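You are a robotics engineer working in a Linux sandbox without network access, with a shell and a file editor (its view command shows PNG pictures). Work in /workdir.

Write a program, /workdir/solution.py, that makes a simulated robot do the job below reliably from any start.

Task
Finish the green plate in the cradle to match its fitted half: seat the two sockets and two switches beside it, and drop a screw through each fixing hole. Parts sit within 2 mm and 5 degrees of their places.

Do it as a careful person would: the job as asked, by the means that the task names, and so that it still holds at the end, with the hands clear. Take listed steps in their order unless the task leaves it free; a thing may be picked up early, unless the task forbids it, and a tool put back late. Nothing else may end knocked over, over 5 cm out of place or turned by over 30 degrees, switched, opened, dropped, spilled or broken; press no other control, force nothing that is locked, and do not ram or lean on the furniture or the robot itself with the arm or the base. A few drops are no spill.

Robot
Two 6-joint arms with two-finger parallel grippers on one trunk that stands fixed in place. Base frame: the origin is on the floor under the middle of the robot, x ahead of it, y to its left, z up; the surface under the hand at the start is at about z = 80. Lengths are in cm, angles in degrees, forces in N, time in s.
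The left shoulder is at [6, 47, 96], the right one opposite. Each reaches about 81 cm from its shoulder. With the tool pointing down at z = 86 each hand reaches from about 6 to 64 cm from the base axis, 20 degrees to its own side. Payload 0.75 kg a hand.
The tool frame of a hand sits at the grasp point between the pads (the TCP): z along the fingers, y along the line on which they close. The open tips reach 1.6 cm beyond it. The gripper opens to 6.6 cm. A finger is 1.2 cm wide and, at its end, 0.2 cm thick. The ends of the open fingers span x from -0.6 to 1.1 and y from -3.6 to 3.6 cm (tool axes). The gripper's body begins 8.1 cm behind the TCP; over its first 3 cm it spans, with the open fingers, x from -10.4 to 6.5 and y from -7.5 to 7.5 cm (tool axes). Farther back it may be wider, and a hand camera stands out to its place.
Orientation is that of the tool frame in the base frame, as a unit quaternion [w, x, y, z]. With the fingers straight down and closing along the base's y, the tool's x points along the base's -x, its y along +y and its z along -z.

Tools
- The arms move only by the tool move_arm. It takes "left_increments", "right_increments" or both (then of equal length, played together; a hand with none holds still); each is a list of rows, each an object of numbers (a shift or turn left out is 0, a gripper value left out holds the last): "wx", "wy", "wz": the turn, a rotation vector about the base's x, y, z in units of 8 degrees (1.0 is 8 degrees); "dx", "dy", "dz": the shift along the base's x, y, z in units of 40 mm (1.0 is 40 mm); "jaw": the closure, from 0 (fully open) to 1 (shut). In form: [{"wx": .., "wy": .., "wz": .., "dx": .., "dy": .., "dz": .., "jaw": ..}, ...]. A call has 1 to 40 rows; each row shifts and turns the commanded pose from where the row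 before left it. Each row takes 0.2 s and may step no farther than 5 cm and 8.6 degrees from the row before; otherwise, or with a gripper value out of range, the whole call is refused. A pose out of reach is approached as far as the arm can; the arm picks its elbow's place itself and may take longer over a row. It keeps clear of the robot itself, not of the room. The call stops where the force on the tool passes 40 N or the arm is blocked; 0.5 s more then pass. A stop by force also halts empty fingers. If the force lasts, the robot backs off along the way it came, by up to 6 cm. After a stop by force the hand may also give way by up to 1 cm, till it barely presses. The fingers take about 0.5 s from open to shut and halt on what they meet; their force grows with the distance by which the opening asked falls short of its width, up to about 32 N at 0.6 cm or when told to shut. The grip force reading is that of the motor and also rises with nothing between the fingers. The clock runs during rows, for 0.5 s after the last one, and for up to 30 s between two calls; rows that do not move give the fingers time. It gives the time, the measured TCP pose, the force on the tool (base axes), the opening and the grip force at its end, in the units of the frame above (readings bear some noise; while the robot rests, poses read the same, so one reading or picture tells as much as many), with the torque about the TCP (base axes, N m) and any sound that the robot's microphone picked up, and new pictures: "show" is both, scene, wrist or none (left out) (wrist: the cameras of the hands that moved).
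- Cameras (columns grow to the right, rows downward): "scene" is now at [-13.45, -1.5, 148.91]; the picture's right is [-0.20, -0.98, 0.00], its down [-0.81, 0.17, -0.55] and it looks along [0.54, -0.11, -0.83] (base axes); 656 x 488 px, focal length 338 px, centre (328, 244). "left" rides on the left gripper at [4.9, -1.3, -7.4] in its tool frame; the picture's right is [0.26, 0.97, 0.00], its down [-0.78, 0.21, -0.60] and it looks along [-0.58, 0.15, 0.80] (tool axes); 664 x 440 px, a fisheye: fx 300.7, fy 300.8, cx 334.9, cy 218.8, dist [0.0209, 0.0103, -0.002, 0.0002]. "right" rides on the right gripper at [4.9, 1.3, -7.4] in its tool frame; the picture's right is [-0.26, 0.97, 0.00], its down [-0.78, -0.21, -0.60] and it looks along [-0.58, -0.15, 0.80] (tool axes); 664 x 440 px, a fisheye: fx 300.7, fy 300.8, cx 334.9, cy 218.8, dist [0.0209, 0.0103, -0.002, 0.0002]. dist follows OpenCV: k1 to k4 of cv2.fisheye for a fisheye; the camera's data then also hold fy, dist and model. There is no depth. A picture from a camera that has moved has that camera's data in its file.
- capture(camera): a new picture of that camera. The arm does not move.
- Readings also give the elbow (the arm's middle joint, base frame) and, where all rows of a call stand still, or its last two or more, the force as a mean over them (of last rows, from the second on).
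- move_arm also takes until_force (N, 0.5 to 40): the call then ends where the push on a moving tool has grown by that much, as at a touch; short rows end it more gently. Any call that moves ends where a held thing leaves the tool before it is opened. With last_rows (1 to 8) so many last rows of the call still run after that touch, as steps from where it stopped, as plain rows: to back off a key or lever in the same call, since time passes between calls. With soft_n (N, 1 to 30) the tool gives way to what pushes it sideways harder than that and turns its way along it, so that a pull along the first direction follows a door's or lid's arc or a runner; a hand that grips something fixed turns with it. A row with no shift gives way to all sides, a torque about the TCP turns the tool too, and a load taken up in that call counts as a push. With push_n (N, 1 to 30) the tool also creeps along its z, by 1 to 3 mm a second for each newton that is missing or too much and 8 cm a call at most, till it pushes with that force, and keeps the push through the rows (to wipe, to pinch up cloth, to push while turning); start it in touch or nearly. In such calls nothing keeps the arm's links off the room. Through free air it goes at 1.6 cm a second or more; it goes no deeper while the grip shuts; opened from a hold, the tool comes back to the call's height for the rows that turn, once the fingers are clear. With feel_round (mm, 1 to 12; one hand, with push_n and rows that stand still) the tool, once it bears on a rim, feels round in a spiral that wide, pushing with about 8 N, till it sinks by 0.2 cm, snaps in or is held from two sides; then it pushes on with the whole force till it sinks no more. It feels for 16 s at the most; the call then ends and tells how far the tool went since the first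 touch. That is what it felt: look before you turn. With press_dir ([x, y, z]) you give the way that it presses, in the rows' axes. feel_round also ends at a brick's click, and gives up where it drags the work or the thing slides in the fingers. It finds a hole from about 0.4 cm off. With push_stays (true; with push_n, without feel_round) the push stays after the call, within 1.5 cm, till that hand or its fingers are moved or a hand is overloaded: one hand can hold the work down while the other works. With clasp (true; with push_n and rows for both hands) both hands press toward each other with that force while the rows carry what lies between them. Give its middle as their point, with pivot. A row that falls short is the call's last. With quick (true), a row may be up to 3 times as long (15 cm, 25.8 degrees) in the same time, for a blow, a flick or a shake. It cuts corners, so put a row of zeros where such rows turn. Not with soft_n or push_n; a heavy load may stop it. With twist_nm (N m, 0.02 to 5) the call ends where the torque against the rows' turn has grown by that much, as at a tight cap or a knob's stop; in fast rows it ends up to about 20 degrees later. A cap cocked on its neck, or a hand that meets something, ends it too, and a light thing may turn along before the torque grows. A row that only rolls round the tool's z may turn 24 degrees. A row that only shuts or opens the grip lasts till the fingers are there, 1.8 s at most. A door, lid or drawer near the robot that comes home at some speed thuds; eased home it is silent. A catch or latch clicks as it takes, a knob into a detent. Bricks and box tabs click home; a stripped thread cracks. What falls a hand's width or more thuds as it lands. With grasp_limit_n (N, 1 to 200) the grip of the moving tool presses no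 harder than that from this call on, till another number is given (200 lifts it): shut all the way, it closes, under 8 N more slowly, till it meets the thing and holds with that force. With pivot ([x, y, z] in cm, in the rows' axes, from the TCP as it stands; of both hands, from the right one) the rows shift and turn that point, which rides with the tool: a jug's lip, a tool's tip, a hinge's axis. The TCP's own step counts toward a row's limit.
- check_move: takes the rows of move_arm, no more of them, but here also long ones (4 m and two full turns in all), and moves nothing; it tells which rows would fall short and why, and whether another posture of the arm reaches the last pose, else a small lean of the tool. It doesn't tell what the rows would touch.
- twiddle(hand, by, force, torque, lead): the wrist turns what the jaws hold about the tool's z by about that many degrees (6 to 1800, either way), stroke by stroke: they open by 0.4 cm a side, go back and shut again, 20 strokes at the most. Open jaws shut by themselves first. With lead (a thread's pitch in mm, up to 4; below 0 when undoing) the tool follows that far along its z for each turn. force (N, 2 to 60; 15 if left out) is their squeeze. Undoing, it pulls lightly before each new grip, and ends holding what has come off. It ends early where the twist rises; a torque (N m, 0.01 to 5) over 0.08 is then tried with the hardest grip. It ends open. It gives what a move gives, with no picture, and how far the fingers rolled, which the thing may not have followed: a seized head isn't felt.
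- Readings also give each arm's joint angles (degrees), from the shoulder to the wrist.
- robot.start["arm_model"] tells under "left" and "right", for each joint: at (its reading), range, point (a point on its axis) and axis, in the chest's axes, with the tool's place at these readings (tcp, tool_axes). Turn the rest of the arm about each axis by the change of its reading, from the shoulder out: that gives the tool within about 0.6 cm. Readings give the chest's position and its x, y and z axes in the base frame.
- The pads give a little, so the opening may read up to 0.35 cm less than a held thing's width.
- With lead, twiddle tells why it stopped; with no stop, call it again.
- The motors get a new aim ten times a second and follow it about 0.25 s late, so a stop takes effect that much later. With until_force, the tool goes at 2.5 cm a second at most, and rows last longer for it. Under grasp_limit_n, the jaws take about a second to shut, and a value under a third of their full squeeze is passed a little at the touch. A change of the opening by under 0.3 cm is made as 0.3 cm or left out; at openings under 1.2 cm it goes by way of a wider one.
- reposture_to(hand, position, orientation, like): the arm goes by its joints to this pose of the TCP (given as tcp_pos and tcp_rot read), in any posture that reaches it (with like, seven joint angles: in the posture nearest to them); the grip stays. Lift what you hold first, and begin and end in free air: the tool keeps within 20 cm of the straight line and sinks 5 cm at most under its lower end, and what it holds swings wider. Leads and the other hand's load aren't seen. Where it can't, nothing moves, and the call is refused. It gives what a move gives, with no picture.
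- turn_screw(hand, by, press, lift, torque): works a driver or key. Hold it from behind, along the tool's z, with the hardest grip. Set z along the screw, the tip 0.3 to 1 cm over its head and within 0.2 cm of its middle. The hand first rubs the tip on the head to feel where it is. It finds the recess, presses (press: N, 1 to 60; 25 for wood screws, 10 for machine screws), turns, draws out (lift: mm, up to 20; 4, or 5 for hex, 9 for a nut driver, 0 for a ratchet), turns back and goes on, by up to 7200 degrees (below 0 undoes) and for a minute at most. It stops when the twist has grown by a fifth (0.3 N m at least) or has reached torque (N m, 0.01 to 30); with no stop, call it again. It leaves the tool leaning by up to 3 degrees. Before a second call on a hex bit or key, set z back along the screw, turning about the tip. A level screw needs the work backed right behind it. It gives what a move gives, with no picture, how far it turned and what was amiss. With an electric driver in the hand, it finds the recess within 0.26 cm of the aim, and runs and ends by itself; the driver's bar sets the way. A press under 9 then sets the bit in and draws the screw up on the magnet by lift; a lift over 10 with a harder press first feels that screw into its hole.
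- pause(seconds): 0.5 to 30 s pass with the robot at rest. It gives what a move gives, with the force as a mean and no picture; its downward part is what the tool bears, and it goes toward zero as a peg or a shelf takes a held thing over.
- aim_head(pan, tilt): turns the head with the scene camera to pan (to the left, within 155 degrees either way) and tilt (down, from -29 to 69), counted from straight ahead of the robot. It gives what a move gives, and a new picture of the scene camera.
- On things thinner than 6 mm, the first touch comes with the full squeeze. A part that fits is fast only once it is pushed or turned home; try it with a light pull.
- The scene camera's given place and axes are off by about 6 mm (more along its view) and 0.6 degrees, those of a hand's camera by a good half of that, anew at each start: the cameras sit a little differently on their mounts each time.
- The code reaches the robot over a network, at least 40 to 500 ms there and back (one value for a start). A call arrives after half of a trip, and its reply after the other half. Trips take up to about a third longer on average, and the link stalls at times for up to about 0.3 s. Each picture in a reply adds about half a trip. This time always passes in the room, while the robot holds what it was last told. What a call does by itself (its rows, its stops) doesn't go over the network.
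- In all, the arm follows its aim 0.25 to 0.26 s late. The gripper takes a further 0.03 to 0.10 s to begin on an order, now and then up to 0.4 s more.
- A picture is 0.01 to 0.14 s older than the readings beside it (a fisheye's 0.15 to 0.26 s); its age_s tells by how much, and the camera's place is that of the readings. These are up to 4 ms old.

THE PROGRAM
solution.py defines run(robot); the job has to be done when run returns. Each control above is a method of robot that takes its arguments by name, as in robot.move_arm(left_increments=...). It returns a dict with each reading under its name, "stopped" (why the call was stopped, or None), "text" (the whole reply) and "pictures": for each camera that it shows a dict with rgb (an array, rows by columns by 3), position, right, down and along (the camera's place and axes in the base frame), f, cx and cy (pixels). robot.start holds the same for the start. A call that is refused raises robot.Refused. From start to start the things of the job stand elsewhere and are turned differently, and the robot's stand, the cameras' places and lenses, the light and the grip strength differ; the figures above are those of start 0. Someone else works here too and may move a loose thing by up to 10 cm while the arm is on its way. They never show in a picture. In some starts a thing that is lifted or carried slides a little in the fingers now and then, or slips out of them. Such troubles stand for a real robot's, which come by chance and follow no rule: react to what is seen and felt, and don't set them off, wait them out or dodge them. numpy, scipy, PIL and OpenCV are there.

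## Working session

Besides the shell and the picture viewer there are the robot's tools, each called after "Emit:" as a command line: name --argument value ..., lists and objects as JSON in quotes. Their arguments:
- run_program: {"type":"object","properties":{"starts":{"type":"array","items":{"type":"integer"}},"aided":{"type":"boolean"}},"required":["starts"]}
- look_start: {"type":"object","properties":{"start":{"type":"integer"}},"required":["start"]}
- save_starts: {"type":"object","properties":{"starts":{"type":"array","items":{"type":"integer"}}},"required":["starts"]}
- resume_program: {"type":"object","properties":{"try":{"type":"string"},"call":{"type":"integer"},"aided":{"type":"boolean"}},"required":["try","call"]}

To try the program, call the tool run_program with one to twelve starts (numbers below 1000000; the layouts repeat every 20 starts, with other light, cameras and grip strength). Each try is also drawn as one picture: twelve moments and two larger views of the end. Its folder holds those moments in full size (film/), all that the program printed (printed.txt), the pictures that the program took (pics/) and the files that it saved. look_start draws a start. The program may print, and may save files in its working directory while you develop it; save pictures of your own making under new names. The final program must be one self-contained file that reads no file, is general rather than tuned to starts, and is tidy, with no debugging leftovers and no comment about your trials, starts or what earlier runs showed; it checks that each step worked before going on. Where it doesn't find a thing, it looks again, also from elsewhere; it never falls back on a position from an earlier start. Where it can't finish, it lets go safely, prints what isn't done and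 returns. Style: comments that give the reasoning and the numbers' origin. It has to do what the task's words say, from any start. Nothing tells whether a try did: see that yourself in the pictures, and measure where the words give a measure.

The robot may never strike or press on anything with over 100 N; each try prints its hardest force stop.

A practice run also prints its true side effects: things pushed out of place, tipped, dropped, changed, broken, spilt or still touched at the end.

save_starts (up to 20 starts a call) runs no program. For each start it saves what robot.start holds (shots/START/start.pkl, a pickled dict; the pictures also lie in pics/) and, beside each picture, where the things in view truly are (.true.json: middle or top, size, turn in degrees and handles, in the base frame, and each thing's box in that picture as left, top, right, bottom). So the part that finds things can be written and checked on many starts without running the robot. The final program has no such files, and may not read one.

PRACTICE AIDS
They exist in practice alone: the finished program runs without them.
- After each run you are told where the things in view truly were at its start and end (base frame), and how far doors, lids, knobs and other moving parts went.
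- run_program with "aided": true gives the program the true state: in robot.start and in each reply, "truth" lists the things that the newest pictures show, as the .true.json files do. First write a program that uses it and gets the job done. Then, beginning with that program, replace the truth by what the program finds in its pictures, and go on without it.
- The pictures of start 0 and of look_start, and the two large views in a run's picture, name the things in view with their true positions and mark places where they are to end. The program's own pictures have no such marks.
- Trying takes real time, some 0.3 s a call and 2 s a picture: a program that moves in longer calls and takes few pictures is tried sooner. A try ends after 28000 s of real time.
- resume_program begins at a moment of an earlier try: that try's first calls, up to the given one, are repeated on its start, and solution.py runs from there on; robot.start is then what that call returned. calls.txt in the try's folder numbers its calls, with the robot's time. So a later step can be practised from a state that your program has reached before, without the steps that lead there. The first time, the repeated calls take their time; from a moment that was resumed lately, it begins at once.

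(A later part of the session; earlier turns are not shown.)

```bash
cd /workdir && sed -n 1500,1862p solution.py
```

```text
    """T or T turned end for end, whichever is nearer to the other pose."""
    return T if T[:3, 0] @ other[:3, 0] > 0 else T @ pose(turn(Z, 180))


# ---------------------------------------------------------------- sockets and switches

class PartWork:
    """Seats the parts. Only the right arm reaches the slots, and only with the part held by
    its ends and the hand nearly upright; a part it cannot take so is first brought nearer."""

    def __init__(self, place):
        self.place = place
        self.lost = None                     # where a part fell or was missed
        self.tried = []                      # the places at which parts were to be taken

    def tries(self, part):
        return sum(np.linalg.norm((part.T[:3, 3] - spot)[:2]) < 1.5 for spot in self.tried)

    def find(self):
        """Notes the standing parts that are still wanted, by the head's camera, nearest first."""
        place = self.place
        place.park(place.left)
        place.park(place.right)
        parts = spot_parts(place.overview(apply(place.plate, 12 * Y)), place.plate, apply(place.plate, 15 * Y), 35)
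        parts.sort(key=lambda part: np.linalg.norm(part.T[:3, 3] - apply(place.plate, 20 * Y)) / 200 - part.score)
        wanted = [kind for kind, _ in place.empty]
        place.parts = [part for kind in PART_WIDTH for part in [one for one in parts if one.kind == kind][:wanted.count(kind)]]
        place.parts.sort(key=lambda part: (self.tries(part), np.linalg.norm(part.T[:3, 3] - place.right.chain.shoulder)))

    def nearer_arm(self, point):
        """The right arm as far as it looks straight down, beyond that the nearer one."""
        left, right = (np.linalg.norm((point - arm.chain.shoulder)[:2]) for arm in (self.place.left, self.place.right))
        return self.place.right if right < max(left, 54) else self.place.left

    def on_row(self, spot):
        return self.place.floor(spot + circle(3)).max() == FACE

    def examine(self, patch):
        """The part at this patch, seen from above and from three sides, or None."""
        place, arm = self.place, self.nearer_arm(patch)
        place.cover(arm, patch)
        lift = (place.floor(patch + circle(3)).max() - TABLE) * Z
        above = place.visit(arm, patch + lift, 18)
        if above is None:
            return None
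        patches = spot_patches(above, place, patch, 6)
        if not patches and not self.on_row(patch):
            return None
        centre = min(patches, key=lambda other: np.linalg.norm(other - patch), default=patch)
        centre = above.meet(centre - above.eye, centre[2] + lift[2] / 2)
        views = [above, *filter(None, [place.visit(arm, centre + lift / 2, 17, swing, 36) for swing in (100, 0, -100)])]
        part = fit_perched(views, centre, {kind for kind, _ in place.empty}) if self.on_row(patch) and len(views) > 2 else None
        if part is not None or not patches:
            return part
        part = fit_tumbled(views, place, centre)
        if part.stands:
            part.T = pose(turn(Z, yaw_of(part.T)), (*part.T[:2, 3], PART_TOP))
        return part if part.score > 0.65 else None

    def seek(self, spots):
        """Looks with the hands' cameras for a part in any pose, from over each spot in turn.
        On the white row a part makes no patch, so a spot there is examined in any case."""
        place = self.place
        known = [part.T[:3, 3] for part in place.parts]
        for spot in spots:
            view = place.visit(self.nearer_arm(spot), spot, 24)
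            patches = spot_patches(view, place, spot, 15) if view is not None else []
            for patch in patches + [spot + 1.2 * Z] * bool(self.on_row(spot)):
                if all(np.linalg.norm((patch - other)[:2]) > 2.5 for other in known):
                    known.append(patch)
                    part = self.examine(patch)
                    if part is not None:
                        return part
        return None

    def next_part(self):
        """The part that was lost, else the nearest that the head sees well, else any that the hands find."""
        place = self.place
        if self.lost is not None:
            spot, self.lost = np.array([*self.lost[:2], TABLE]), None
            part = self.seek([spot, *(spot + circle(12, 4))])
            if part is not None:
                return part
        self.find()
        doubtful = [part.T[:3, 3] - 2 * Z for part in place.parts if part.score < 0.68]
        place.parts = [part for part in place.parts if part.score >= 0.68]
        around = [(x, y, TABLE - PLATE_TOP) for y in (10, -8, 28, -26) for x in (9, -7)]
        around += [(0, y, TABLE - PLATE_TOP) for y in (10, 3, -3, -10)]
        part = place.parts.pop(0) if place.parts else self.seek(doubtful + list(apply(place.plate, around)))
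        if part is None:
            raise Trouble("no loose part is in view")
        return part

    def seats(self, kind):
        """The next slot for this kind, and the poses that the part may have in it."""
        slot = next(slot for slot in self.place.empty if slot[0] == kind)
        return slot, [self.place.plate @ pose(turn(Z, yaw), (0, slot[1], FLANGE)) for yaw in (0, 180)]

    def choose_grasp(self, part, arms):
        """For a standing part: the arm, the hand's pose, and whether the part can go straight
        to its slot from there. None if no hand has the reach or the room."""
        options = []
        for arm, side, tilt, lean in itertools.product(arms, (90, -90, 0, 180), (0, 12, -12, 24, -24, 34, -36, -46), (0, 9, -9)):
            R = aimed(yaw_of(part.T) + side, tilt) @ turn(X, lean)
            may_seat = arm is self.place.right and abs(side) == 90 and abs(tilt) <= 24 and lean == 0
            # For the slot the fingertips end just under the flange, else well under it.
            T = pose(R, apply(part.T, -FLANGE / 2 * Z) + R[:, 2] * (0.38 if may_seat else 0.6))
            stretch = arm.stretch(T)
            # A hand that passes a part on reaches 4 cm farther with a little tilt.
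            cost = ((abs(tilt) if may_seat else 100 + abs(abs(tilt) - 14)) + 4 * abs(lean) + 8 * (abs(side) != 90)
                    + 3 * max(stretch - 55, 0) + 3 * R[:, 0] @ unit(T[:3, 3] - arm.chain.shoulder))
            if stretch < 61:
                options.append((cost, arm, T, may_seat))
        for _, arm, T, may_seat in sorted(options, key=lambda option: option[0]):
            if (self.place.clearance(T, arm.WIDE) > 0.4
                    and all(arm.posture(pose_) is not None for pose_ in (T, T @ pose(None, -5 * Z), shifted(T, 3 * Z)))):
                return arm, T, may_seat and all(arm.posture(shifted(seat @ inv(part.T) @ T, 4 * Z)) is not None
                                                for seat in self.seats(part.kind)[1])
        return None

    def measure(self, view, part):
        """Finds the part anew in a close picture; it may have been moved. Tells whether it is there."""
        near = [found.T for found in spot_parts(view, self.place.plate, part.T[:3, 3], 11) if found.kind == part.kind]
        near = sorted(near, key=lambda T: np.linalg.norm(T[:3, 3] - part.T[:3, 3]))[:1]
        prior = stiffness((1, 1, 0.01), (0.1, 0.1, 10)) if view.located else stiffness((1, 1, 0.2), (1, 1, 10))
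        fits = []
        for T in near + [part.T]:
            for yaw in (0, 90, 180, 270) if part.kind == "socket" else (0,):
                fits.append(fit_part(view, part.kind, T @ pose(turn(Z, yaw)), prior))
        T, share, count = max(fits, key=lambda fit: fit[2] * holes_show(view, part.kind, fit[0]))
        if share < 0.5 or count < 50:
            return False
        part.T = T if part.kind == "socket" else stands_for(T, part.T)
        return True

    def pick(self, part, arm, grasp, direct):
        """Takes a standing part, looking at it anew on the way down. Tells whether it can go straight to its slot."""
        place = self.place
        place.cover(arm, part.T[:3, 3] - 2 * Z)
        place.make_way(arm)
        for _ in range(3):
            arm.travel(grasp @ pose(None, -5 * Z), PLATE_TOP + 3.5)
            expected = part.T
            if not self.measure(place.look(arm), part):
                raise Trouble(f"the {part.kind} is not where it was seen")
            if np.abs(between(stands_for(part.T, expected), expected) * [1, 1, 1, 0, 0, 8]).max() < 1.5:
                break
            choice = self.choose_grasp(part, [arm])
            if choice is None:
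                raise Trouble(f"the {part.kind} has been moved out of the {arm.side} hand's reach")
            _, grasp, direct = choice
        else:
            raise Trouble(f"the {part.kind} does not lie still")
        grasp = inv(part.T) @ stands_for(part.T, expected) @ inv(expected) @ grasp
        arm.line(part.T @ grasp @ pose(None, -2 * Z))
        expected = part.T
        if not self.measure(place.look(arm), part) or np.abs(between(part.T, expected) * [1, 1, 1, 0, 0, 8]).max() > 0.8:
            raise Trouble(f"the {part.kind} has moved")
        arm.settle(part.T @ grasp @ pose(None, -1.3 * Z), (0.3, 0.2, 0.3), 0.7 * Z)
        arm.settle(part.T @ grasp, (0.2, 0.2, 0.1), 0.7 * Z)
        arm.grip(0, grasp_limit_n=200)
        width = PART_LENGTH if abs(grasp[0, 1]) > 0.7 else PART_WIDTH[part.kind]
        if not -0.6 < arm.opening - width < 0.3:
            raise Trouble(f"the fingers missed the {part.kind}")

        # While the part still stands on the table its height and level are known, which a
        # single picture tells only roughly.
        view = place.look(arm)
        centred = shifted(part.T, arm.hand[:3, 1] * -apply(inv(arm.hand), part.T[:3, 3])[1])
        aside = np.cross(Z, arm.hand[:3, 1])
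        fits = [fit_part(view, part.kind, shifted(centred, by * aside), stiffness((0.2, 0.2, 0.003), (0.2, 0.2, 3)), (6, 3, 2, 2))
                for by in (0, 0.15, -0.15, 0.3, -0.3)]
        T = max(fits, key=lambda fit: fit[2] * holes_show(view, part.kind, fit[0]))[0]
        part.sure = holes_show(view, part.kind, T) > 0.3        # a steeply tilted hand sees the face edge-on
        part.T = T if part.sure else centred
        part.held, arm.holds = inv(arm.hand) @ part.T, part
        self.lift(arm, part, 1.0)
        return direct

    def lift(self, arm, part, height):
        """Lifts a part; one that lies partly under the plate's rim is first drawn out from there."""
        corners = apply(inv(self.place.plate) @ part.T, part.corners)
        under = CRADLE[1, 0] - np.abs(corners[:, 0]).min()
        if under > 0 and corners[:, 2].mean() < -0.5 and abs(corners[:, 1].mean()) < CRADLE[1, 1]:
            out = self.place.plate[:3, 0] * np.sign(corners[:, 0].mean())
            arm.line(shifted(arm.hand, under * out + 0.3 * Z), pace=0.5, free=False)
        arm.line(shifted(arm.hand, height * Z), pace=0.7, free=part.sure)

    def rescue_grasp(self, part):
        """For a part that lies anyhow: the arm, the hand's pose and opening, and the part's axis along which it closes.

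        The hand leans toward the part's face as far as it can. Leaning the other way it then
        sets the part down up to 90 degrees nearer to upright; face down takes two such turns.
        """
        place, options = self.place, []
        for axis, sign, askew in itertools.product(range(3), (1, -1), (0, 12, -12, 24, -24)):
            line, opening = sign * part.T[:3, axis], min(np.ptp(part.box[:, axis]) + 1.5, Arm.WIDE)
            lean, fingers = 90 - angle(line, Z) + askew, hand_points(opening)[0]
            if abs(lean) > 45 or (abs(askew) > 12 and lean * askew > 0):
                continue
            middle, across = apply(part.T, part.box.mean(0) if axis == 2 else -FLANGE / 2 * Z), unit(np.cross(Z, line))
            breadth = 1 / np.max(np.abs(across @ part.T[:3, :3]) / np.ptp(part.box, axis=0))
            for tilt, depth, aside in itertools.product(range(-48, 41, 8), (0.8, 0.4, 0.1), (0, 0.22, -0.22)):
                R = turn(Z, bearing(line) - 90) @ turn(X, lean) @ aimed(0, tilt)
                T = pose(R, middle + depth * R[:, 2] + aside * breadth * across)
                raised = max(TABLE + 0.12 - apply(T, fingers)[:, 2].min(), 0)
                cost = (2 * max(angle(R[:, 2], -part.T[:3, 2]) - 32, 0) + 0.5 * angle(R[:, 2], -Z) + abs(askew)
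                        + 20 * (lean * askew > 0) + (0, 10, 200)[axis] + 30 * (raised - depth) + 200 * abs(aside))
                options += [(cost + 10 * (arm is not self.nearer_arm(middle)), arm, shifted(T, raised * Z), opening, line)
                            for arm in (place.right, place.left) if arm.stretch(T) < 61]
        for cost, arm, T, opening, line in sorted(options, key=lambda option: option[0]):
            path = [T @ pose(None, -back * Z) for back in (0, 2, 4.5)]
            if (all(place.clearance(one, gap) > 0.1 for one in path for gap in (opening, opening - 1))
                    and all(arm.posture(one) is not None for one in path + [shifted(T, 4 * Z)])):
                return arm, T, opening, line
        self.lost = None                     # another part may be in the way, and goes first
        raise Trouble(f"no arm can take the {part.kind}")

    def rescue(self, part):
        """Takes a part that lies anyhow, so as to stand it up, and gives the arm."""
        place = self.place
        arm, T, opening, line = self.rescue_grasp(part)
        above = T @ pose(None, -4.5 * Z)
        place.cover(arm, part.T[:3, 3])
        place.make_way(arm)
        arm.travel(above, place.HIGH)
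        place.look(arm)
        arm.set_jaw(opening)
        arm.settle(above, (0.3, 0.2, 0.4), Z, 3)
        arm.line(T, pace=0.5, free=False)
        arm.line(T, pace=0.5, free=False)
        arm.grip(0, grasp_limit_n=200)
        if arm.opening < 0.3:
            raise Trouble(f"the fingers missed the {part.kind}")
        squared = nudged(part.T, np.r_[0, 0, 0, np.cross(line, T[:3, 1])])
        part.held, arm.holds = inv(arm.hand) @ squared, part
        self.lift(arm, part, 3.0)
        return arm

    def check_hold(self, arm, part):
        """Measures how the part sits in the fingers now.

        A part that slides goes down by its weight. That much is taken from the picture, which
        is good to 0.3 mm across the line of sight and 1.5 mm along it; any other change
        leaves the pose unsure.
        """
        close = self.place.look(arm)
        close.T = arm.mount
        if arm.opening < 0.2:
            raise Trouble(f"the {part.kind} has slipped out")
        seen = fit_held(close, part.kind, part.held) if part.sure else None
        if seen is None:
            part.sure = False
            return
        change, down = between(part.held, seen), -part.held[:3, 2]
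        sight = unit((seen[:3, 3] - close.eye) * (1, 0, 1))
        weight = np.diag([1, 0, 1]) / 0.03 ** 2 + np.outer(sight, sight) * (0.15 ** -2 - 0.03 ** -2)
        slide = down @ weight @ change[:3] / (down @ weight @ down + 0.2 ** -2)
        rest = change[:3] - slide * down
        part.sure &= rest @ weight @ rest < 12 and abs(change[4]) < np.radians(8)
        part.held = shifted(part.held, slide * down + rest - sight * (sight @ rest)) if part.sure else seen

    def set_down(self, arm, part):
        """Sets the part on a free spot, as upright as the hand can lean, for the right hand to take anew."""
        place, upright = self.place, part.held[:3, :3].T

        def rested(hand):
            points = np.vstack([apply(part.held, part.corners), hand_points(arm.WIDE)[0]])
            return shifted(hand, (TABLE - apply(hand, points)[:, 2].min()) * Z)
        shortfalls = sorted({max(angle(upright[:, 2], -Z) - lean, 0) for lean in (52, 46, 38, 28, 14)})
        spots = place.free_spots(part, arm)[:40]
        for short, swing, spot in itertools.product(shortfalls, (0, 45, -45, 90, -90, 180), spots):
            R = turn(np.cross(upright[:, 2], -Z) + 1e-9, short) @ upright
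            hand = rested(pose(turn(Z, bearing(spot - arm.chain.shoulder) + swing + 90 - bearing(R[:, 1])) @ R, spot))
            if place.clearance(hand, arm.WIDE) > 0.1 and all(arm.posture(shifted(hand, up * Z)) is not None for up in (0, 5)):
                break
        else:
            raise Trouble(f"the {part.kind} cannot be set down")
        arm.travel(shifted(hand, 1.5 * Z), PLATE_TOP + 2 + max(hand[2, 3] - TABLE, 1.2 if part.stands else 3.5))
        self.check_hold(arm, part)
        arm.settle(shifted(rested(hand), 0.5 * Z), (0.5, 0.5, 0.2), Z, 2)
        arm.line(shifted(rested(hand), -0.1 * Z), pace=0.2, free=False)
        arm.release(arm.WIDE)
        self.lost, self.tried = None if part.sure else spot, []

    def seat(self, arm, part):
        """Lowers the part into its slot: the terminals first, which have room, then the body,
        which has 1 mm a side. A body that meets the plate stops 1 cm over its seat; one that
        goes in gets on till the fingertips meet the plate, and drops the rest when let go.
        Tells whether it went in."""
        place = self.place
        slot, seats = self.seats(part.kind)
        turned = 0 if part.kind == "socket" else int((seats[0] @ inv(part.held))[:3, 0] @ place.plate[:3, 1] > 0)

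        def over(height):
            return shifted(self.seats(part.kind)[1][turned], height * Z) @ inv(part.held)

        def offset():
            return apply(inv(self.seats(part.kind)[1][0]), (arm.hand @ part.held)[:3, 3])
        arm.travel(over(3.0), PLATE_TOP + 3.5)
        for _ in range(4):
            self.check_hold(arm, part)
            if not part.sure:
                return False
            arm.settle(over(2.0), (0.12, 0.15, 0.25), 0.6 * Z)
            arm.settle(over(1.35), (0.07, 0.07, 0.15), 0.4 * Z)
            lowest = PLATE_TOP + 0.05 - apply(over(0), hand_points(arm.opening)[0])[:, 2].min()
            for height in (0.65, lowest):
                arm.line(over(max(height, lowest, 0.1)), pace=0.15, free=False)
                if offset()[2] > 0.9:
                    break
            if offset()[2] < 0.7:
                arm.release(arm.WIDE)
                return True
            arm.line(shifted(arm.hand, (2.8 - offset()[2]) * Z), pace=0.5, free=False)
        return False

    def is_seated(self, view, slot):
        """Whether a picture shows the slot's part in its place: the task allows 2 mm and 5 degrees."""
        kind, y = slot
        seat = self.place.plate @ pose(None, (0, y, FLANGE))
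        T, share, count = fit_part(view, kind, seat, stiffness((0.1, 0.1, 0.02), 1), (6, 3, 2))
        off = between(seat, T)
        right_way = kind == "switch" or np.median(darkness(view, apply(T, np.multiply(SOCKET_HOLES, (1, 1, 0))))) > 0.3
        return right_way and share > 0.55 and count > 40 and np.abs(off * [1, 1, 1, 2.3, 2.3, 2.3]).max() < 0.2

    def review(self):
        """Looks at the plate after a mishap: it may have shifted in the cradle, and a part may sit after all."""
        place = self.place
        views = place.plate_views()
        bare = [copy.copy(view) for view in views if view.located]
        for view in bare:
            view.free = view.free * ~grown(cv2.erode(view.pale, disc(2)) > 0.5, 8)
        if bare:
            place.fit_plate(bare, (6, 3, 2))
        place.empty[:] = [slot for slot in place.empty if not any(self.is_seated(view, slot) for view in views)]

    def step(self):
        """Takes one part, and seats it or brings it to where it can be taken better.
        One that has twice not been got as a standing part is then taken as a tumbled one."""
        place = self.place
        if self.lost is not None and box_distance(self.lost, place.plate, CRADLE) < 8:
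            self.review()
        if not place.empty:
            return
        part = self.next_part()
        self.lost = part.T[:3, 3]
        self.tried.append(self.lost)
        choice = self.choose_grasp(part, (place.right, place.left)) if part.stands and self.tries(part) % 3 else None
        if choice is None:
            self.set_down(self.rescue(part), part)
        elif not (self.pick(part, *choice) and self.seat(choice[0], part)):
            self.set_down(choice[0], part)
        else:
            slot, (seat, _) = self.seats(part.kind)
            self.lost = seat[:3, 3]
            if not self.is_seated(place.look(place.right), slot):
                raise Trouble(f"the {part.kind} does not sit in its slot")
            place.empty.remove(slot)
            self.lost = None


# ---------------------------------------------------------------- seeing screws
```

```bash
cd /workdir && sed -n 1862,2230p solution.py
```

```text
# ---------------------------------------------------------------- seeing screws

HEAD_RADIUS, SHANK_RADIUS = 0.28, 0.135
SHANK = 1.7                      # from the middle of the head to the tip
HOLES = [(slot, x) for slot in SLOTS for x in (FIXING, -FIXING)]


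class Screw:
    """A screw: the middle of its head, and the direction from there to its tip."""
    box = np.array([[-0.1, -0.2, -0.2], [SHANK, 0.2, 0.2]])

    def __init__(self, head, axis, score):
        self.head, self.axis, self.score = head, axis, score
        self.lying = axis[2] > -0.5
        across = unit(np.cross(Z + 1e-6 * X, axis))
        self.T = pose(np.column_stack([axis, across, np.cross(axis, across)]), head)
        self.middle, self.tip = head + 0.8 * axis, head + SHANK * axis


def balanced(inside, around):
    """A stencil that counts for a shape and as much against the band round it."""
    band = around & ~inside
    return [inside - band * inside.sum() / band.sum()]


def find_heads(views, centre, reach, cell, least):
    """Standing screws whose heads are on the centre's level. A domed head's outline lies 0.07 lower."""
    def stencil(points):
        radius = np.linalg.norm(points, axis=-1)
        return balanced(radius < HEAD_RADIUS, radius < 1.6 * HEAD_RADIUS)
    found = find_shape(views, lambda view: [view.steel], stencil, 0.48, centre, reach, centre[2] - 0.07, [0], cell, least)
    return [Screw(T[:3, 3] + 0.07 * Z, -Z, score) for score, T in found]


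def find_lying(views, centre, reach, floor, yaws, cell, least):
    """Steel shapes of a screw that lies on this floor. It rests on head and tip, 5 degrees aslant."""
    def stencil(points):
        return balanced(*(within(points, 0 * X, 1.8 + rim, 0.25 + rim) | within(points, -0.8 * X, 0.2 + rim, 0.52 + rim)
                          for rim in (0, 0.36)))
    found = find_shape(views, lambda view: [view.gleam], stencil, 1.2, centre, reach, floor + 0.22, yaws, cell, least)
    return [Screw(apply(T, (-0.8, 0, 0.06)), T[:3, :3] @ turn(Y, 5) @ X, score) for score, T in found]


def focused(views, screw, turns=(0, 180)):
    """The screw where the pictures agree best: a lying one by its turn, a standing one by its height."""
    if screw.lying:
        yaws = bearing(screw.axis) + np.add.outer(turns, range(-12, 13, 3)).ravel()
        return (find_lying(views, screw.middle, 0.4, screw.head[2] - HEAD_RADIUS, yaws, 0.03, 0) or [screw])[0]
    best = (find_heads(views, screw.head, 0.3, 0.03, 0) or [screw])[0]
    for step in (0.9, 0.9, 0.4, 0.2, 0.1, 0.05):
        near = [found for way in (Z, -Z) for found in find_heads(views, best.head + step * way, 0.1 + step, 0.03, 0.2)]
        best = max([best] + near, key=lambda found: found.score)
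    return best


def seen_again(view, screw, least):
    """The screw as a close picture shows it, or None if it is gone. A lying one may not gleam toward this side."""
    if screw.lying:
        seen = focused([view], screw, [0])
        return seen if seen.score > 0.4 and np.linalg.norm(seen.head - screw.head) < 0.18 else screw
    found = find_heads([view], screw.head, 0.4, 0.02, least)
    return found[0] if found and np.linalg.norm(found[0].head - screw.head) < 0.35 else None


def distinct(screws):
    """Of matches that overlap, only the best."""
    kept = []
    for screw in sorted(screws, key=lambda screw: -screw.score):
        if all((box_distance([screw.head, screw.middle], other.T, other.box) > (0.3, 0)).all() for other in kept):
            kept.append(screw)
    return kept


def unhidden(views, *fixtures):
    """Copies of the views that leave out what the tops of these (pose, box) hide."""
    views = [copy.copy(view) for view in views]
    for view, (T, box) in itertools.product(views, fixtures):
        if T is not None:
            top = np.array([[*box[0, :2], box[1, 2]], box[1]])
            view.free = view.free * ~hull_mask(view.lens, box_corners(inv(view.T) @ T, top))
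    return views


def spot_screws(views, place, centre, reach, least):
    """The loose screws in these pictures; they score 0.4 to 0.8. Tacks and the screws that hold
    block and cradle down look the same from above, but do not stand proud."""
    def on_table(screws, views):
        """The table goes on for 2.8 cm beyond the magenta, under a dark hem and a wooden strip."""
        return [focused(views, screw) for screw, inland in zip(screws, place.cloth.inland([one.middle for one in screws]))
                if inland > -2.2 and box_distance(screw.head, place.plate, CRADLE + [0 * Z, 5 * Z]) > 0]
    views, found = unhidden(views, *((place.plate, box) for box in CRADLE_PIECES[1:])), []
    for height in (SHANK, SHANK + 0.8, SHANK + 1.4):      # on the cloth, in one of the block's holes, on the block
        found += on_table(find_heads(views, np.r_[centre[:2], TABLE + height], reach, 0.08, least - 0.02), views)
    for level, seen in ((BLOCK_TOP, views), (TABLE, unhidden(views, (place.block, BLOCK)))):
        lying = find_lying(seen, centre, reach, level, range(0, 360, 10), 0.08, least - 0.1)
        found += on_table([screw for screw in lying if place.floor(screw.middle) == level], seen)
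    screws = []
    for screw in found:
        height = screw.head[2] - place.floor(screw.head)
        proud = screw.lying or (0.4 < height < SHANK + 0.6 and screw.head[2] > TABLE + 0.8)
        if proud and height > SHANK:                      # a bright head looks wider, and so higher, than it is
            screw = (find_heads(views, screw.head + (SHANK - height) * Z, 0.4, 0.03, 0) or [screw])[0]
        in_clutter = apply(inv(place.plate), screw.head)[0] > place.OTHERS + 4
        if proud and screw.score > (0.6 if in_clutter else least):
            screws.append(screw)
    return distinct(screws)


def find_strays(views, bare, place):
    """Screws that lie on the plate or on its parts. They are told by the tint that has changed since the bare
    pictures, taken from the same places: steel is warmer than the parts by 0.03, and a shadow is not."""
    def warmth(view):
        r, _, b = cv2.split(blur(view.rgb, 0.8))
        return (r - b) / (r + b + 40)
    changes = []
    for view, before in zip(views, bare):
        then = before.project(view.meet(view.lens.all_rays @ view.T[:3, :3].T, FACE))
        now, was = warmth(view), sample(warmth(before), then)
        was += np.average(np.clip(now - was, -0.03, 0.03), weights=view.white * view.free + 1e-9)
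        view = copy.copy(view)
        view.free = view.free * (sample(before.free, then) > 0.99)
        # The parts' play shifts an edge by up to 5 pixels; a screw shows 7 wide.
        change = np.maximum(cv2.erode(was, disc(2)) - now, now - cv2.dilate(was, disc(2)))
        view.gleam = cv2.morphologyEx(ramp(change, 0.004, 0.016), cv2.MORPH_OPEN, disc(2))
        changes.append(view)
    strays = []
    for level in (FACE, PLATE_TOP):
        found = find_lying(changes, apply(place.plate, -7 * Y), 9, level, range(0, 360, 10), 0.08, 0.4)
        strays += [focused(changes, screw) for screw in found
                   if place.floor(screw.head) == level and place.floor(screw.middle + circle(0.2)).min() >= PLATE_TOP]
    return distinct([screw for screw in strays if screw.score > 0.45])


def hole_state(view, plate, slot, x):
    """Whether a seated part's fixing hole is "empty", "filled" or has a screw "stuck" in it; None if it is hidden.

    An empty hole is a black dot on white: its middle's darkness less twice that of a ring just inside a
    head's rim is over 0.27, and under 0.11 with a head there. A stuck screw shows only its shank's width.
    """
    seat = plate @ pose(None, (0, slot[1], FLANGE))
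    at = apply(fit_seated(view, slot[0], seat)[0], x * X)
    if sample(view.free, view.project(at + circle(0.3))).min() < 1:
        return None
    dot = darkness(view, at + circle(0.05)).mean() - 2 * darkness(view, at + circle(0.25, 24)).mean()
    steps = np.arange(-0.4, 0.41, 0.02)
    across = np.outer(steps, unit(np.cross(Z, at - view.eye)))
    profile = np.max([darkness(view, at + across + h * Z) for h in (0, 0.05, 0.1, 0.15, 0.2)], 0)
    width = np.ptp(steps[profile >= 0.35 * profile.max()])
    if dot > 0.22:
        return "empty"
    return "filled" if width > HEAD_RADIUS + SHANK_RADIUS else "stuck"


def fit_held_screw(views, over_cloth, mount, screw):
    """The screw between the fingers, in the hand frame.

    Where it is lit, it shows before the cloth. Elsewhere it mirrors the cloth, and is told in the views with a
    socket behind it: as the shape that is neither white nor strongly coloured in any, unlike holes and shadows.
    """
    view = copy.copy(views[0])
    view.T = mount
    fingers = finger_mask(view.lens, mount, view.opening)
    near = (np.linalg.norm(view.lens.pixels - view.project(screw.head), axis=-1) < 70) & ~fingers
    whites = [np.percentile(one.low[near], 85) for one in views]
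    light = np.max([one.low / white for one, white in zip(views, whites)], 0)
    colour = np.max([(one.high - one.low) / white for one, white in zip(views, whites)], 0)
    light = np.float32(np.where(fingers, 1, blur(light, 0.5)))
    light /= cv2.morphologyEx(light, cv2.MORPH_CLOSE, disc(9)) + 0.01
    light = cv2.morphologyEx(light, cv2.MORPH_OPEN, np.ones((1, 7)))       # a lit shank is dark at its rims only
    solid = np.maximum(ramp(light, 0.9, 0.75) * ramp(blur(colour, 0.7), 0.28, 0.15), over_cloth.steel * over_cloth.free)
    used = near & (np.abs(view.eye[1] + 10.5 * view.lens.all_rays @ mount[1, :3]) < 0.7)
    uv, solid = view.lens.pixels[used], 2 * solid[used] - 1

    def best_of(start, shifts, pitches, leans):
        across = unit(np.cross(Y, start.head - view.eye))
        found = []
        for shift, pitch, lean in itertools.product(shifts, pitches, leans):
            head = start.head + shift * across
            axis = unit(turn(Y, pitch) @ start.axis + np.radians(lean) * Y)
            ends = np.array([head, head + (SHANK - SHANK_RADIUS) * axis])
            (a, b), scale = view.project(ends), view.lens.f[0] / np.linalg.norm(ends - view.eye, axis=1)
            along = np.clip((uv - a) @ (b - a) / ((b - a) @ (b - a) + 1e-9), 0, 1)
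            shank = np.linalg.norm(uv - a - np.outer(along, b - a), axis=1) - SHANK_RADIUS * scale[1]
            flat = np.hypot(np.cos(np.radians(angle(axis, head - view.eye))), 0.5)
            cap = np.linalg.norm((uv - a) / (1, min(flat, 1)), axis=1) - HEAD_RADIUS * scale[0]
            score = ramp(np.minimum(shank, cap), 0.7, -0.7) @ solid
            found.append((score - 30 * np.linalg.norm(head - screw.head) - 0.1 * angle(axis, screw.axis), head, axis))
        score, head, axis = max(found, key=lambda match: match[0])
        return Screw(head, axis, score)
    rough = best_of(screw, (-0.4, -0.2, 0, 0.2, 0.4), range(-72, 73, 6), (-10, -5, 0, 5, 10))
    return best_of(rough, np.linspace(-0.15, 0.15, 11), range(-10, 11), (-3, -1.5, 0, 1.5, 3))


# ---------------------------------------------------------------- the screws

class ScrewWork:
    """Drops the screws in, with the right hand. A screw is held by its head, where it can
    pivot about the closing line under a push of 1 to 2 N at its tip."""
    SLANT = 20                   # degrees toward the camera at which the tip shows clear of the fingers
    CARRY = FACE + 3.0           # the fingertips' height on the way
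    ASIDE = (0.1, 0.3, -0.25, 0.4, -0.42)        # where a screw may be across the fingertips, which are 1 cm wide

    def __init__(self, place):
        self.place, self.arm = place, place.right
        self.open = list(HOLES)
        self.held = None                     # the screw that is held, in the hand frame
        self.lost = None                     # where a screw was missed, fell or was laid down
        self.missed = []                     # for each pick that brought no screw: the place, and whether it was a sweep
        self.fresh = []                      # the screws that have had a close look since the last pick
        self.bare = []                       # pictures of the seated parts, from before the first screw
        self.searches = 0

    @property
    def least(self):
        """The score from which a match counts; it sinks when the table has to be searched again."""
        return 0.35 - 0.025 * min(self.searches, 3)

    def spot(self, views):
        place = self.place
        place.screws = spot_screws(views, place, apply(place.plate, (-1, -21, 0)), 28, self.least)

    def search(self):
        """Looks the table over anew, each time from other sides and a little farther."""
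        place, views = self.place, []
        self.searches += 1
        spread = 1 + 0.15 * min(self.searches, 3)
        for x, y in place.ROUND:
            target = apply(place.plate, (x if x < 0 else x * spread + 3, (y + 15) * spread - 15, TABLE - PLATE_TOP))
            view = place.visit(self.arm, target, 18, (0, 50, -50)[self.searches % 3])
            if view is not None and view.located:
                views.append(view)
                place.cloth.add(view)
        self.spot(views)
        self.review()

    def inspect(self, spot, reach):
        """Notes anew the screws round a spot, seen from three sides, as a screw gleams only toward some."""
        place = self.place
        views = [place.visit(self.arm, spot, 15, swing, slant) for swing, slant in ((70, 12), (0, 0), (-70, 12))]
        views = [view for view in views if view is not None]
        found = spot_screws(views, place, spot, reach, self.least) if views else []
        found = [screw for screw in found if np.linalg.norm((screw.middle - spot)[:2]) < reach]
        place.screws = [screw for screw in place.screws if np.linalg.norm((screw.middle - spot)[:2]) >= reach] + found
        self.fresh += found
        if box_distance(spot, place.plate, CRADLE) < 1.5:
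            self.review()

    def review(self):
        """Looks at the plate anew: which holes are open, and whether a screw lies astray on it."""
        place, stuck = self.place, []
        views = place.plate_views()
        strays = find_strays(views, self.bare, place)
        place.screws = [screw for screw in place.screws if place.floor(screw.middle) < PLATE_TOP] + strays
        self.fresh += strays

        def to_stray(hole):
            at = apply(place.plate, (hole[1], hole[0][1], FLANGE))
            return min([box_distance(at, screw.T, screw.box) for screw in strays], default=9)
        for hole in HOLES:
            states = {hole_state(view, place.plate, *hole) for view in views} - {None}
            if states == {"empty"} and hole not in self.open:
                self.open.append(hole)
            elif states and "empty" not in states and to_stray(hole) > 0.7:
                self.open = [other for other in self.open if other != hole]
                stuck += [hole] * (states == {"stuck"})
        # There is one screw for each hole, so a stray that is left over covers its own.
        if strays and not self.open:
            self.open.append(min(HOLES, key=to_stray))
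        for hole in stuck:
            self.press_home(*hole)

    def under(self, screw):
        """The height of what a screw lies or stands on."""
        return round(screw.head[2] - HEAD_RADIUS, 2) if screw.lying else self.place.floor(screw.head)

    def misses(self, screw):
        return [swept for spot, swept in self.missed if np.linalg.norm(screw.middle - spot) < 0.6]

    def next_screw(self):
        """The best screw to take, or None: strays on the plate, then clear matches, and of those the standing
        ones, as they are in the way. A doubtful one that the fingers have missed twice waits for the next search."""
        place = self.place

        def rank(screw):
            return (screw.lying + len(self.misses(screw)) - screw.head[2] / 10 - min(screw.score, 0.5) * 20
                    - 5 * (place.floor(screw.middle) >= PLATE_TOP) - 0.5 * (screw in self.fresh))
        while self.open:
            screws = [screw for screw in place.screws if len(self.misses(screw)) < (6 if screw.score > 0.55 else 2) + self.searches]
            screw = min(screws, key=rank, default=None)
            if screw is None or screw in self.fresh or (screw.score > 0.55 and not screw.lying):
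                return screw
            self.inspect(screw.middle, 3)
        return None

    def grasps(self, screw, floor):
        """The ways to take a screw by its head: cost, opening, and the hand's pose as a path of one.

        A standing screw is taken from any side and at the slant that suits the hole,
        a lying one across its length with the fingertips on the table.
        """
        outward = bearing(screw.head - self.arm.chain.shoulder)
        yaws = bearing(screw.axis) + np.array([0, 180]) if screw.lying else outward + np.arange(-150, 151, 15)
        for yaw, tilt, aside in itertools.product(yaws, range(-30, 31, 10), self.ASIDE):
            for variant in (0, 12, -12) if screw.lying else (0.55, 0.3):
                R = aimed(yaw, tilt)
                if screw.lying:
                    R = turn(screw.axis, variant) @ R
                    T = kept_over(pose(R, screw.head - aside * R[:, 0] - Z), 0.4, floor + 0.06)
                    cost = 0.3 * angle(R.T @ screw.axis, turn(Y, self.SLANT) @ Z)
                else:
                    T = kept_over(pose(R, screw.head - R @ (aside, 0, -variant)), 0.4, floor + 0.18)
                    cost = abs(tilt + self.SLANT) + 15 * (tilt > 0) + abs(yaw - outward) / 15 + 60 * (0.55 - variant)
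                cost += 200 * max(0.2 + apply(inv(T), screw.head)[2], 0) + 200 * max(abs(aside) - 0.2, 0)
                yield from ((cost, 1.6, [T]), (cost + 8, 1.25, [T]))

    def sweeps(self, screw, floor):
        """The same for pushing a screw along a wall of block or cradle and away from it, to where the fingers have room.

        The inner face of the rear finger pushes, leaning back so as not to ride up on the screw. It meets the end
        that is nearer to the wall, which swings the other one outward. A fingertip that is pushed over the cloth
        away from the shoulder jams, so in that way it keeps 2 mm over it, and is less sure to catch the screw.
        """
        place = self.place
        fixtures = [(T, box) for T, box in ((place.block, BLOCK), (place.plate, CRADLE)) if T is not None]
        wall = min(fixtures, key=lambda fixture: box_distance(screw.head, *fixture))
        if box_distance(screw.head, *wall) > 2.5 or floor > TABLE:
            return
        near = min(screw.head, screw.tip, key=lambda end: box_distance(end, *wall))
        for first, bend in itertools.product(np.array([X, -X, Y, -Y]) @ wall[0][:3, :3].T, (0, 10, -10)):
            behind = (screw.middle - near) @ first
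            ways = np.array([turn(Z, bend * np.clip(k - 1, 0, 5)) @ first for k in range(13)])
            track = np.r_[near[:2], TABLE] + (behind - 2.5) * first + np.cumsum(ways, 0) + 1.5 * ways
            outward = (ways @ unit((near - self.arm.chain.shoulder) * (1, 1, 0))).max() > 0.3
            want = np.max([1.6 + 0.45 * (box_corners(T, box)[:, 2].max() - TABLE) - box_distance(track - ways, T, box)
                           for T, box in place.obstacles()] + [-3 * np.array(place.cloth.inland(track))], 0).clip(0)
            for side, tilt, aside in itertools.product((90, -90), range(-30, 31, 10), self.ASIDE):
                R = turn(Y, -10) @ aimed(side, tilt)
                path = [kept_over(pose(turn(Z, bearing(way)), at) @ pose(R, -aside * R[:, 0]), 3.0, floor + 0.06 + 0.35 * outward)
                        for way, at in zip(ways, track)]
                cost = (100 * (2 - screw.lying) + 70 * outward + abs(bend) - 40 * behind + abs(tilt) ** 2 / 40
                        + 200 * max(abs(aside) - 0.2, 0))
                yield from ((cost + count + 50 * want[count - 1], 3.0, path[:count]) for count in (4, 6, 8, 10, 13))

    def choose(self, screw):
        """The best grasp or sweep, with earlier misses and a want of room counted in.
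        Another lying screw (0.5 high) may be pushed aside if there is no better way."""
        place, floor, least, best = self.place, self.under(screw), np.inf, None
        options = [(cost + 80 * self.misses(screw).count(len(path) > 1), opening, path)
                   for cost, opening, path in (*self.grasps(screw, floor), *self.sweeps(screw, floor))]
        for cost, opening, path in sorted(options, key=lambda option: option[0]):
            if cost > least:
                break
            room = place.clearance(path[0], opening, floor)
            cost += 150 * max(0.6 - room, 0) + 300 * max(0.25 - room, 0) + 200 * (room < 0.02)
            if (cost < least and all(place.clearance(T, opening, floor + 0.3 * (floor == TABLE)) > 0.02 for T in path)
                    and all(self.arm.posture(T) is not None for T in (shifted(path[0], 4 * Z), *path[::-3]))):
                least, best = cost, (opening, path)
        if best is None:
            self.missed.append((screw.middle, False))
            raise Trouble("the fingers have no room at a screw")
        return best

    def straddle(self, screw, opening, path):
        """Brings the open fingers down round a screw and along the path, as a last close look sets it right."""
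        place, arm = self.place, self.arm
        arm.set_jaw(3.0)
        arm.travel(shifted(path[0], max(2.2, FACE + 0.6 - path[0][2, 3]) * Z), self.CARRY)
        seen = seen_again(place.look(arm), screw, self.least - 0.1)
        if seen is None:
```

```bash
cd /workdir && sed -n 2230,2600p solution.py
```

```text
        if seen is None:
            raise Trouble("a screw is not where it was seen")
        start, *onward = (shifted(T, seen.head - screw.head) for T in path)
        # Beside a wall the fingers come down a little off it, and then go in along their edges.
        entry = max((shifted(start, by * unit(start[:3, 0] * (1, 1, 0))) for by in (0, 0.3, -0.3)),
                    key=lambda T: min(round(place.clearance(T, opening, self.under(screw)), 1), 0.3))
        arm.set_jaw(opening)
        arm.settle(shifted(entry, max(1.1, TABLE + 2.3 - start[2, 3]) * Z), (0.12, 0.12, 0.2), 0.5 * Z)
        if screw.lying or onward:
            # An aim 2 mm too low keeps the fingertips on the table with about 2 N.
            arm.settle(shifted(entry, 0.3 * Z), (0.12, 0.12, 0.15), 0.5 * Z)
            arm.line(shifted(start, 0.2 * Z), shifted(start, -0.22 * Z), pace=0.15, free=False)
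        else:
            arm.settle(start, (0.13, 0.1, 0.1), 0.3 * Z, 4)
        if onward:
            arm.line(*(shifted(T, -0.22 * Z) for T in (start, *onward)), pace=0.3, free=False)
        return seen

    def pick(self, screw):
        """Takes a screw by its head and tells so, or else gets it to where it can be taken next time."""
        arm = self.arm
        tight = self.under(screw) == BLOCK_TOP and not screw.lying and len(self.misses(screw)) % 2
        opening, path = self.choose(screw)
        self.missed.append((screw.middle, len(path) > 1))
        seen = self.straddle(screw, opening, path)
        if tight:
            self.rock()
        if tight or len(path) > 1:
            self.lost = path[-4:][0][:3, 3]
            arm.release(opening)
            return False
        arm.grip(0, grasp_limit_n=200)
        hand = inv(arm.hand)
        self.held = Screw(apply(hand, seen.head) * (1, 0, 1), unit(hand[:3, :3] @ screw.axis * (1, 0, 1)), 0)
        if arm.opening > 0.08:
            arm.holds = screw
            arm.line(shifted(arm.hand, 2.0 * Z), pace=0.3, free=False)
        if arm.opening <= 0.08:
            raise Trouble("the fingers missed a screw")
        if not self.holds_head():
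            self.set_down()
            return False
        self.missed.pop()
        return True

    def rock(self):
        """Frees a screw that sits so tight in the block that the fingers slide off it. Pushed to and fro
        between loose fingers it works its way out; 2 cm of aim move the hand by 5 mm, with about 17 N."""
        arm, T = self.arm, self.arm.hand
        arm.grip(0.9)
        arm.line(*(shifted(T, 2.0 * (-1) ** k * T[:3, 1]) for k in range(10)), T, pace=0.2, free=False)

    def holds_head(self):
        """The pads give a little: a head reads 0.43, the shank under 0.2."""
        return 0.3 < self.arm.opening < 0.65

    def slant(self):
        return np.degrees(np.arctan2(self.held.axis[0], self.held.axis[2]))

    def hangs_well(self):
        """At less slant the head hides the tip; at more the picture does not tell the slant."""
        return -3 < self.slant() < 29

    def straighten(self):
        """Pivots the held screw to the right slant against a side of the block.

        The hand tilts till the screw points down at the wood, and sets the tip on it. The head
        then swings up about the tip, so that this need not slide, while the hand tilts back.
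        The swing is made for a screw that lies right across the fingers, and so suits any.
        """
        place, arm, head = self.place, self.arm, self.held.head
        way = np.sign(self.slant() - self.SLANT)
        options = []
        for out, along, start in itertools.product((X, -X, Y, -Y), (0, 0.6, -0.6), (30, 40, 50, 58)):
            if place.block is None:
                break
            tip = apply(place.block, (out + along * np.cross(Z, out)) * BLOCK[1] + SHANK_RADIUS * out - 0.65 * Z)
            out = place.block[:3, :3] @ out

            def at(off_plumb, slant, beyond):
                R = aimed(bearing(way * out), way * off_plumb - slant)
                return pose(R, tip + turn(np.cross(Z, out), off_plumb) @ Z * (SHANK - SHANK_RADIUS) - R @ head - beyond * out)
            # The arm gives way by 2 mm before the screw pivots; a little more at first keeps the tip from sliding up.
            swing = [at(*stage) for stage in np.linspace((start, 90 * way, 0.35), (12, self.SLANT, 0.2), 4)]
            path = [shifted(swing[0], 1.2 * out + 3 * Z), shifted(swing[0], out), *swing, shifted(swing[-1], out + 2.5 * Z)]
            near = min([np.linalg.norm((other.middle - tip - out)[:2]) for other in place.screws], default=9)
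            if min(place.clearance(T, 0.5) for T in path) > 0.1:
                postures = [arm.posture(T) for T in path]
                if all(q is not None for q in postures):
                    strain = max(np.abs(q[3:] - (0, 1.2, 0)).sum() for q in postures)
                    options.append((strain + abs(along) + start / 20 + 10 * (near < 2.5), path))
        if not options:
            raise Trouble("there is no free side of the block to turn the screw against")
        path = min(options, key=lambda option: option[0])[1]
        arm.travel(path[0], self.CARRY)
        place.look(arm)
        arm.settle(path[1], (0.2, 0.3, 0.2), 0.5 * Z, 3)
        arm.line(*path[2:-1], pace=0.8, free=False)
        arm.line(path[-1], free=False)
        self.held = Screw(head, turn(Y, self.SLANT) @ Z, 0)

    def plumb(self, tip):
        """The hand's pose at which the held screw hangs plumb with its tip there."""
        R = aimed(bearing(tip - self.arm.chain.shoulder), -self.slant())
        R = cv2.Rodrigues(np.cross(R @ self.held.axis, -Z))[0] @ R
        return pose(R, tip - R @ self.held.tip)

    def measure(self, slot):
        """Measures how the screw sits in the fingers: twice before the face of the nearer socket, once before the cloth."""
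        place, arm, views = self.place, self.arm, []
        y = min((y for kind, y in SLOTS if kind == "socket"), key=lambda y: abs(y - slot[1]))
        for x, aside, distance in ((0.3, -0.45, 3.0), (0.3, 0.45, 1.8), (5.5, 0, 3.0)):
            backdrop = apply(place.plate, (x, y + aside, FLANGE))
            T = self.plumb(backdrop)
            T = shifted(T, distance * unit((T @ arm.mount)[:3, 3] - backdrop))
            if views or np.linalg.norm(T[:3, 3] - arm.hand[:3, 3]) < 7:
                arm.line(T)
            else:
                arm.travel(T, self.CARRY)
            if not self.holds_head():
                raise Trouble("the screw has slipped")
            views.append(place.look(arm))
        self.held = fit_held_screw(views[:2], *unhidden(views[2:], (place.plate, ROW)), arm.mount, self.held)

    def insert(self, slot, x):
        """Pecks at the hole till the tip goes in, and tells whether it did.

        The rounded tip draws the loose part under it from 1.2 mm off. Each push goes only 3 mm
        beyond where the tip is (2 N), so that a miss hardly pivots the screw.
        """
        place, arm = self.place, self.arm
        seat = place.plate @ pose(None, (0, slot[1], FLANGE))
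        under = apply(seat, x * X)

        def tip():
            return apply(arm.hand, self.held.tip)
        arm.line(self.plumb(under + 1.3 * Z))
        view = place.look(arm)
        view.free = view.free * ~grown(hull_mask(view.lens, box_corners(inv(arm.mount) @ self.held.T, Screw.box)), 1)
        T, share, _ = fit_seated(view, slot[0], seat)
        target = apply(T if share > 0.4 else seat, x * X)
        drift = 0                            # of the first peck; the second one allows for it
        for _ in range(2):
            arm.settle(self.plumb(target + 0.35 * Z), (0.08, 0.07, 0.15), 0.4 * Z, 4)
            arm.line(self.plumb(target - 0.25 * Z - drift), pace=0.12, free=False)
            depth, gain, drift = FACE - tip()[2], 1, np.clip(tip() - target, -0.15, 0.15) * (1, 1, 0)
            while 0.03 < depth < 0.75 and gain > 0.12:
                aim = under if depth > 0.2 else target
                arm.line(self.plumb(aim - min(depth + 0.33, 0.95) * Z), pace=0.12, free=False)
                depth, gain = FACE - tip()[2], FACE - tip()[2] - depth
            if depth > 0.72:
                return True
            arm.line(shifted(arm.hand, (depth + 0.8) * Z), pace=0.3, free=False)
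        return False

    def press_home(self, slot, x):
        """Taps a screw that has stuck on its way down with the shut fingers, by 2 N at a time."""
        arm = self.arm
        head = apply(self.place.plate, (x, slot[1], FLANGE + 0.25))
        T = pose(aimed(bearing(head - arm.chain.shoulder)), head)
        arm.set_jaw(0)
        arm.travel(shifted(T, 2.2 * Z), self.CARRY)
        arm.settle(shifted(T, 1.5 * Z), (0.15, 0.08, 0.2), 0.5 * Z)
        for _ in range(6):
            height = arm.hand[2, 3] - head[2]
            if height > 0.15:
                arm.line(shifted(T, (height - 0.35) * Z), pace=0.12, free=False)
        arm.release(3.0, 2.5)

    def set_down(self):
        """Lays the held screw on a free spot, from which it can be taken anew."""
        place, arm = self.place, self.arm
        self.lost = place.free_spots(arm.holds, arm)[0]
        T = pose(aimed(bearing(self.lost - arm.chain.shoulder)), self.lost + 2.2 * Z)
        arm.travel(T, self.CARRY)
        arm.line(shifted(T, (TABLE + 0.15 - min(apply(T, self.held.tip)[2], T[2, 3])) * Z), pace=0.4, free=False)
        arm.release(3.0)

    def step(self):
        """Brings one screw into the next open hole, or does what has to come before that."""
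        place, arm = self.place, self.arm
        self.bare = self.bare or place.plate_views()
        if self.lost is not None:
            spot, self.lost = self.lost, None
            return self.inspect(np.r_[spot[:2], place.floor(spot)], 5)
        screw = self.next_screw()
        if screw is None:
            self.search()
            raise Trouble("no loose screw was in view")
        place.screws.remove(screw)
        self.lost, self.fresh = screw.middle, []
        if not self.pick(screw):
            return
        slot, x = self.open[0]
        for _ in range(6):
            if not self.hangs_well():
                self.straighten()
            self.measure(slot)
            if self.hangs_well() and self.insert(slot, x):
                break
        else:
            self.open.append(self.open.pop(0))
            self.set_down()
            self.review()
            raise Trouble("a screw does not go into its hole")
        arm.release(1.6, 2.5)
        self.lost = arm.hand[:3, 3]
        if hole_state(place.look(arm), place.plate, slot, x) != "filled":
            raise Trouble("a screw is not down in its hole")
        self.lost = None
        self.open.pop(0)


# ---------------------------------------------------------------- the job

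class Job:
    def __init__(self, robot):
        self.place = Workplace(robot)
        self.parts, self.screws = PartWork(self.place), ScrewWork(self.place)
        self.troubles = Trouble, robot.Refused
        self.surveyed = False

    def persist(self, step, left, allowed):
        """Repeats a step while something is left for it, unless it fails so often."""
        for _ in range(4 * allowed):
            if not left():
                return
            try:
                step()
            except self.troubles as trouble:
                self.free_hands()
                allowed -= 1
                if allowed == 0:
                    raise
                print(f"Trying again: {trouble}.")
        if left():
            raise Trouble("the work does not get on")

    def free_hands(self):
        """Sets down what a hand still holds, and lifts the hands clear."""
        for arm in (self.place.left, self.place.right):
            if isinstance(arm.holds, Part):
                self.parts.lost = arm.hand[:3, 3]
            elif arm.holds is not None:
                self.screws.lost = arm.hand[:3, 3]
            if arm.opening < 0.1:
                arm.holds = None
            rise = PLATE_TOP + 3 - arm.hand[2, 3]
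            if arm.holds is None and arm.jaw > 0.9:
                arm.release(arm.opening + 1.2, max(rise, 0.5))
            elif rise > 0:
                arm.line(shifted(arm.hand, rise * Z), pace=0.7, free=False)
            try:
                if isinstance(arm.holds, Part):
                    self.parts.set_down(arm, arm.holds)
                elif arm.holds is not None:
                    self.screws.set_down()
            except self.troubles as trouble:
                print(f"Letting go: {trouble}.")
                arm.release(arm.opening + 1.2)

    def survey(self):
        self.screws.spot(self.place.survey())
        self.surveyed = True

    def do(self):
        self.persist(self.survey, lambda: not self.surveyed, 3)
        self.persist(self.parts.step, lambda: self.place.empty, 10)
        for _ in range(3):
            self.persist(self.screws.step, lambda: self.screws.open, 12)
            self.screws.review()
            if not self.screws.open:
                return

    def finish(self):
        """Takes the hands away and tells what is not done."""
        place = self.place
        for arm in (place.right, place.left):
            try:
                place.park(arm)
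            except self.troubles as trouble:
                print(f"The {arm.side} hand stays where it is: {trouble}.")
        if place.empty or self.screws.open:
            kinds = [kind for kind, _ in place.empty]
            print(f"Not done: {kinds.count('socket')} socket(s), {kinds.count('switch')} switch(es), {len(self.screws.open)} screw(s).")
        else:
            print("All four parts are seated, with a screw in each fixing hole.")


def run(robot):
    job = Job(robot)
    try:
        job.do()
    except job.troubles as trouble:
        print(f"Giving up: {trouble}.")
    job.finish()
```

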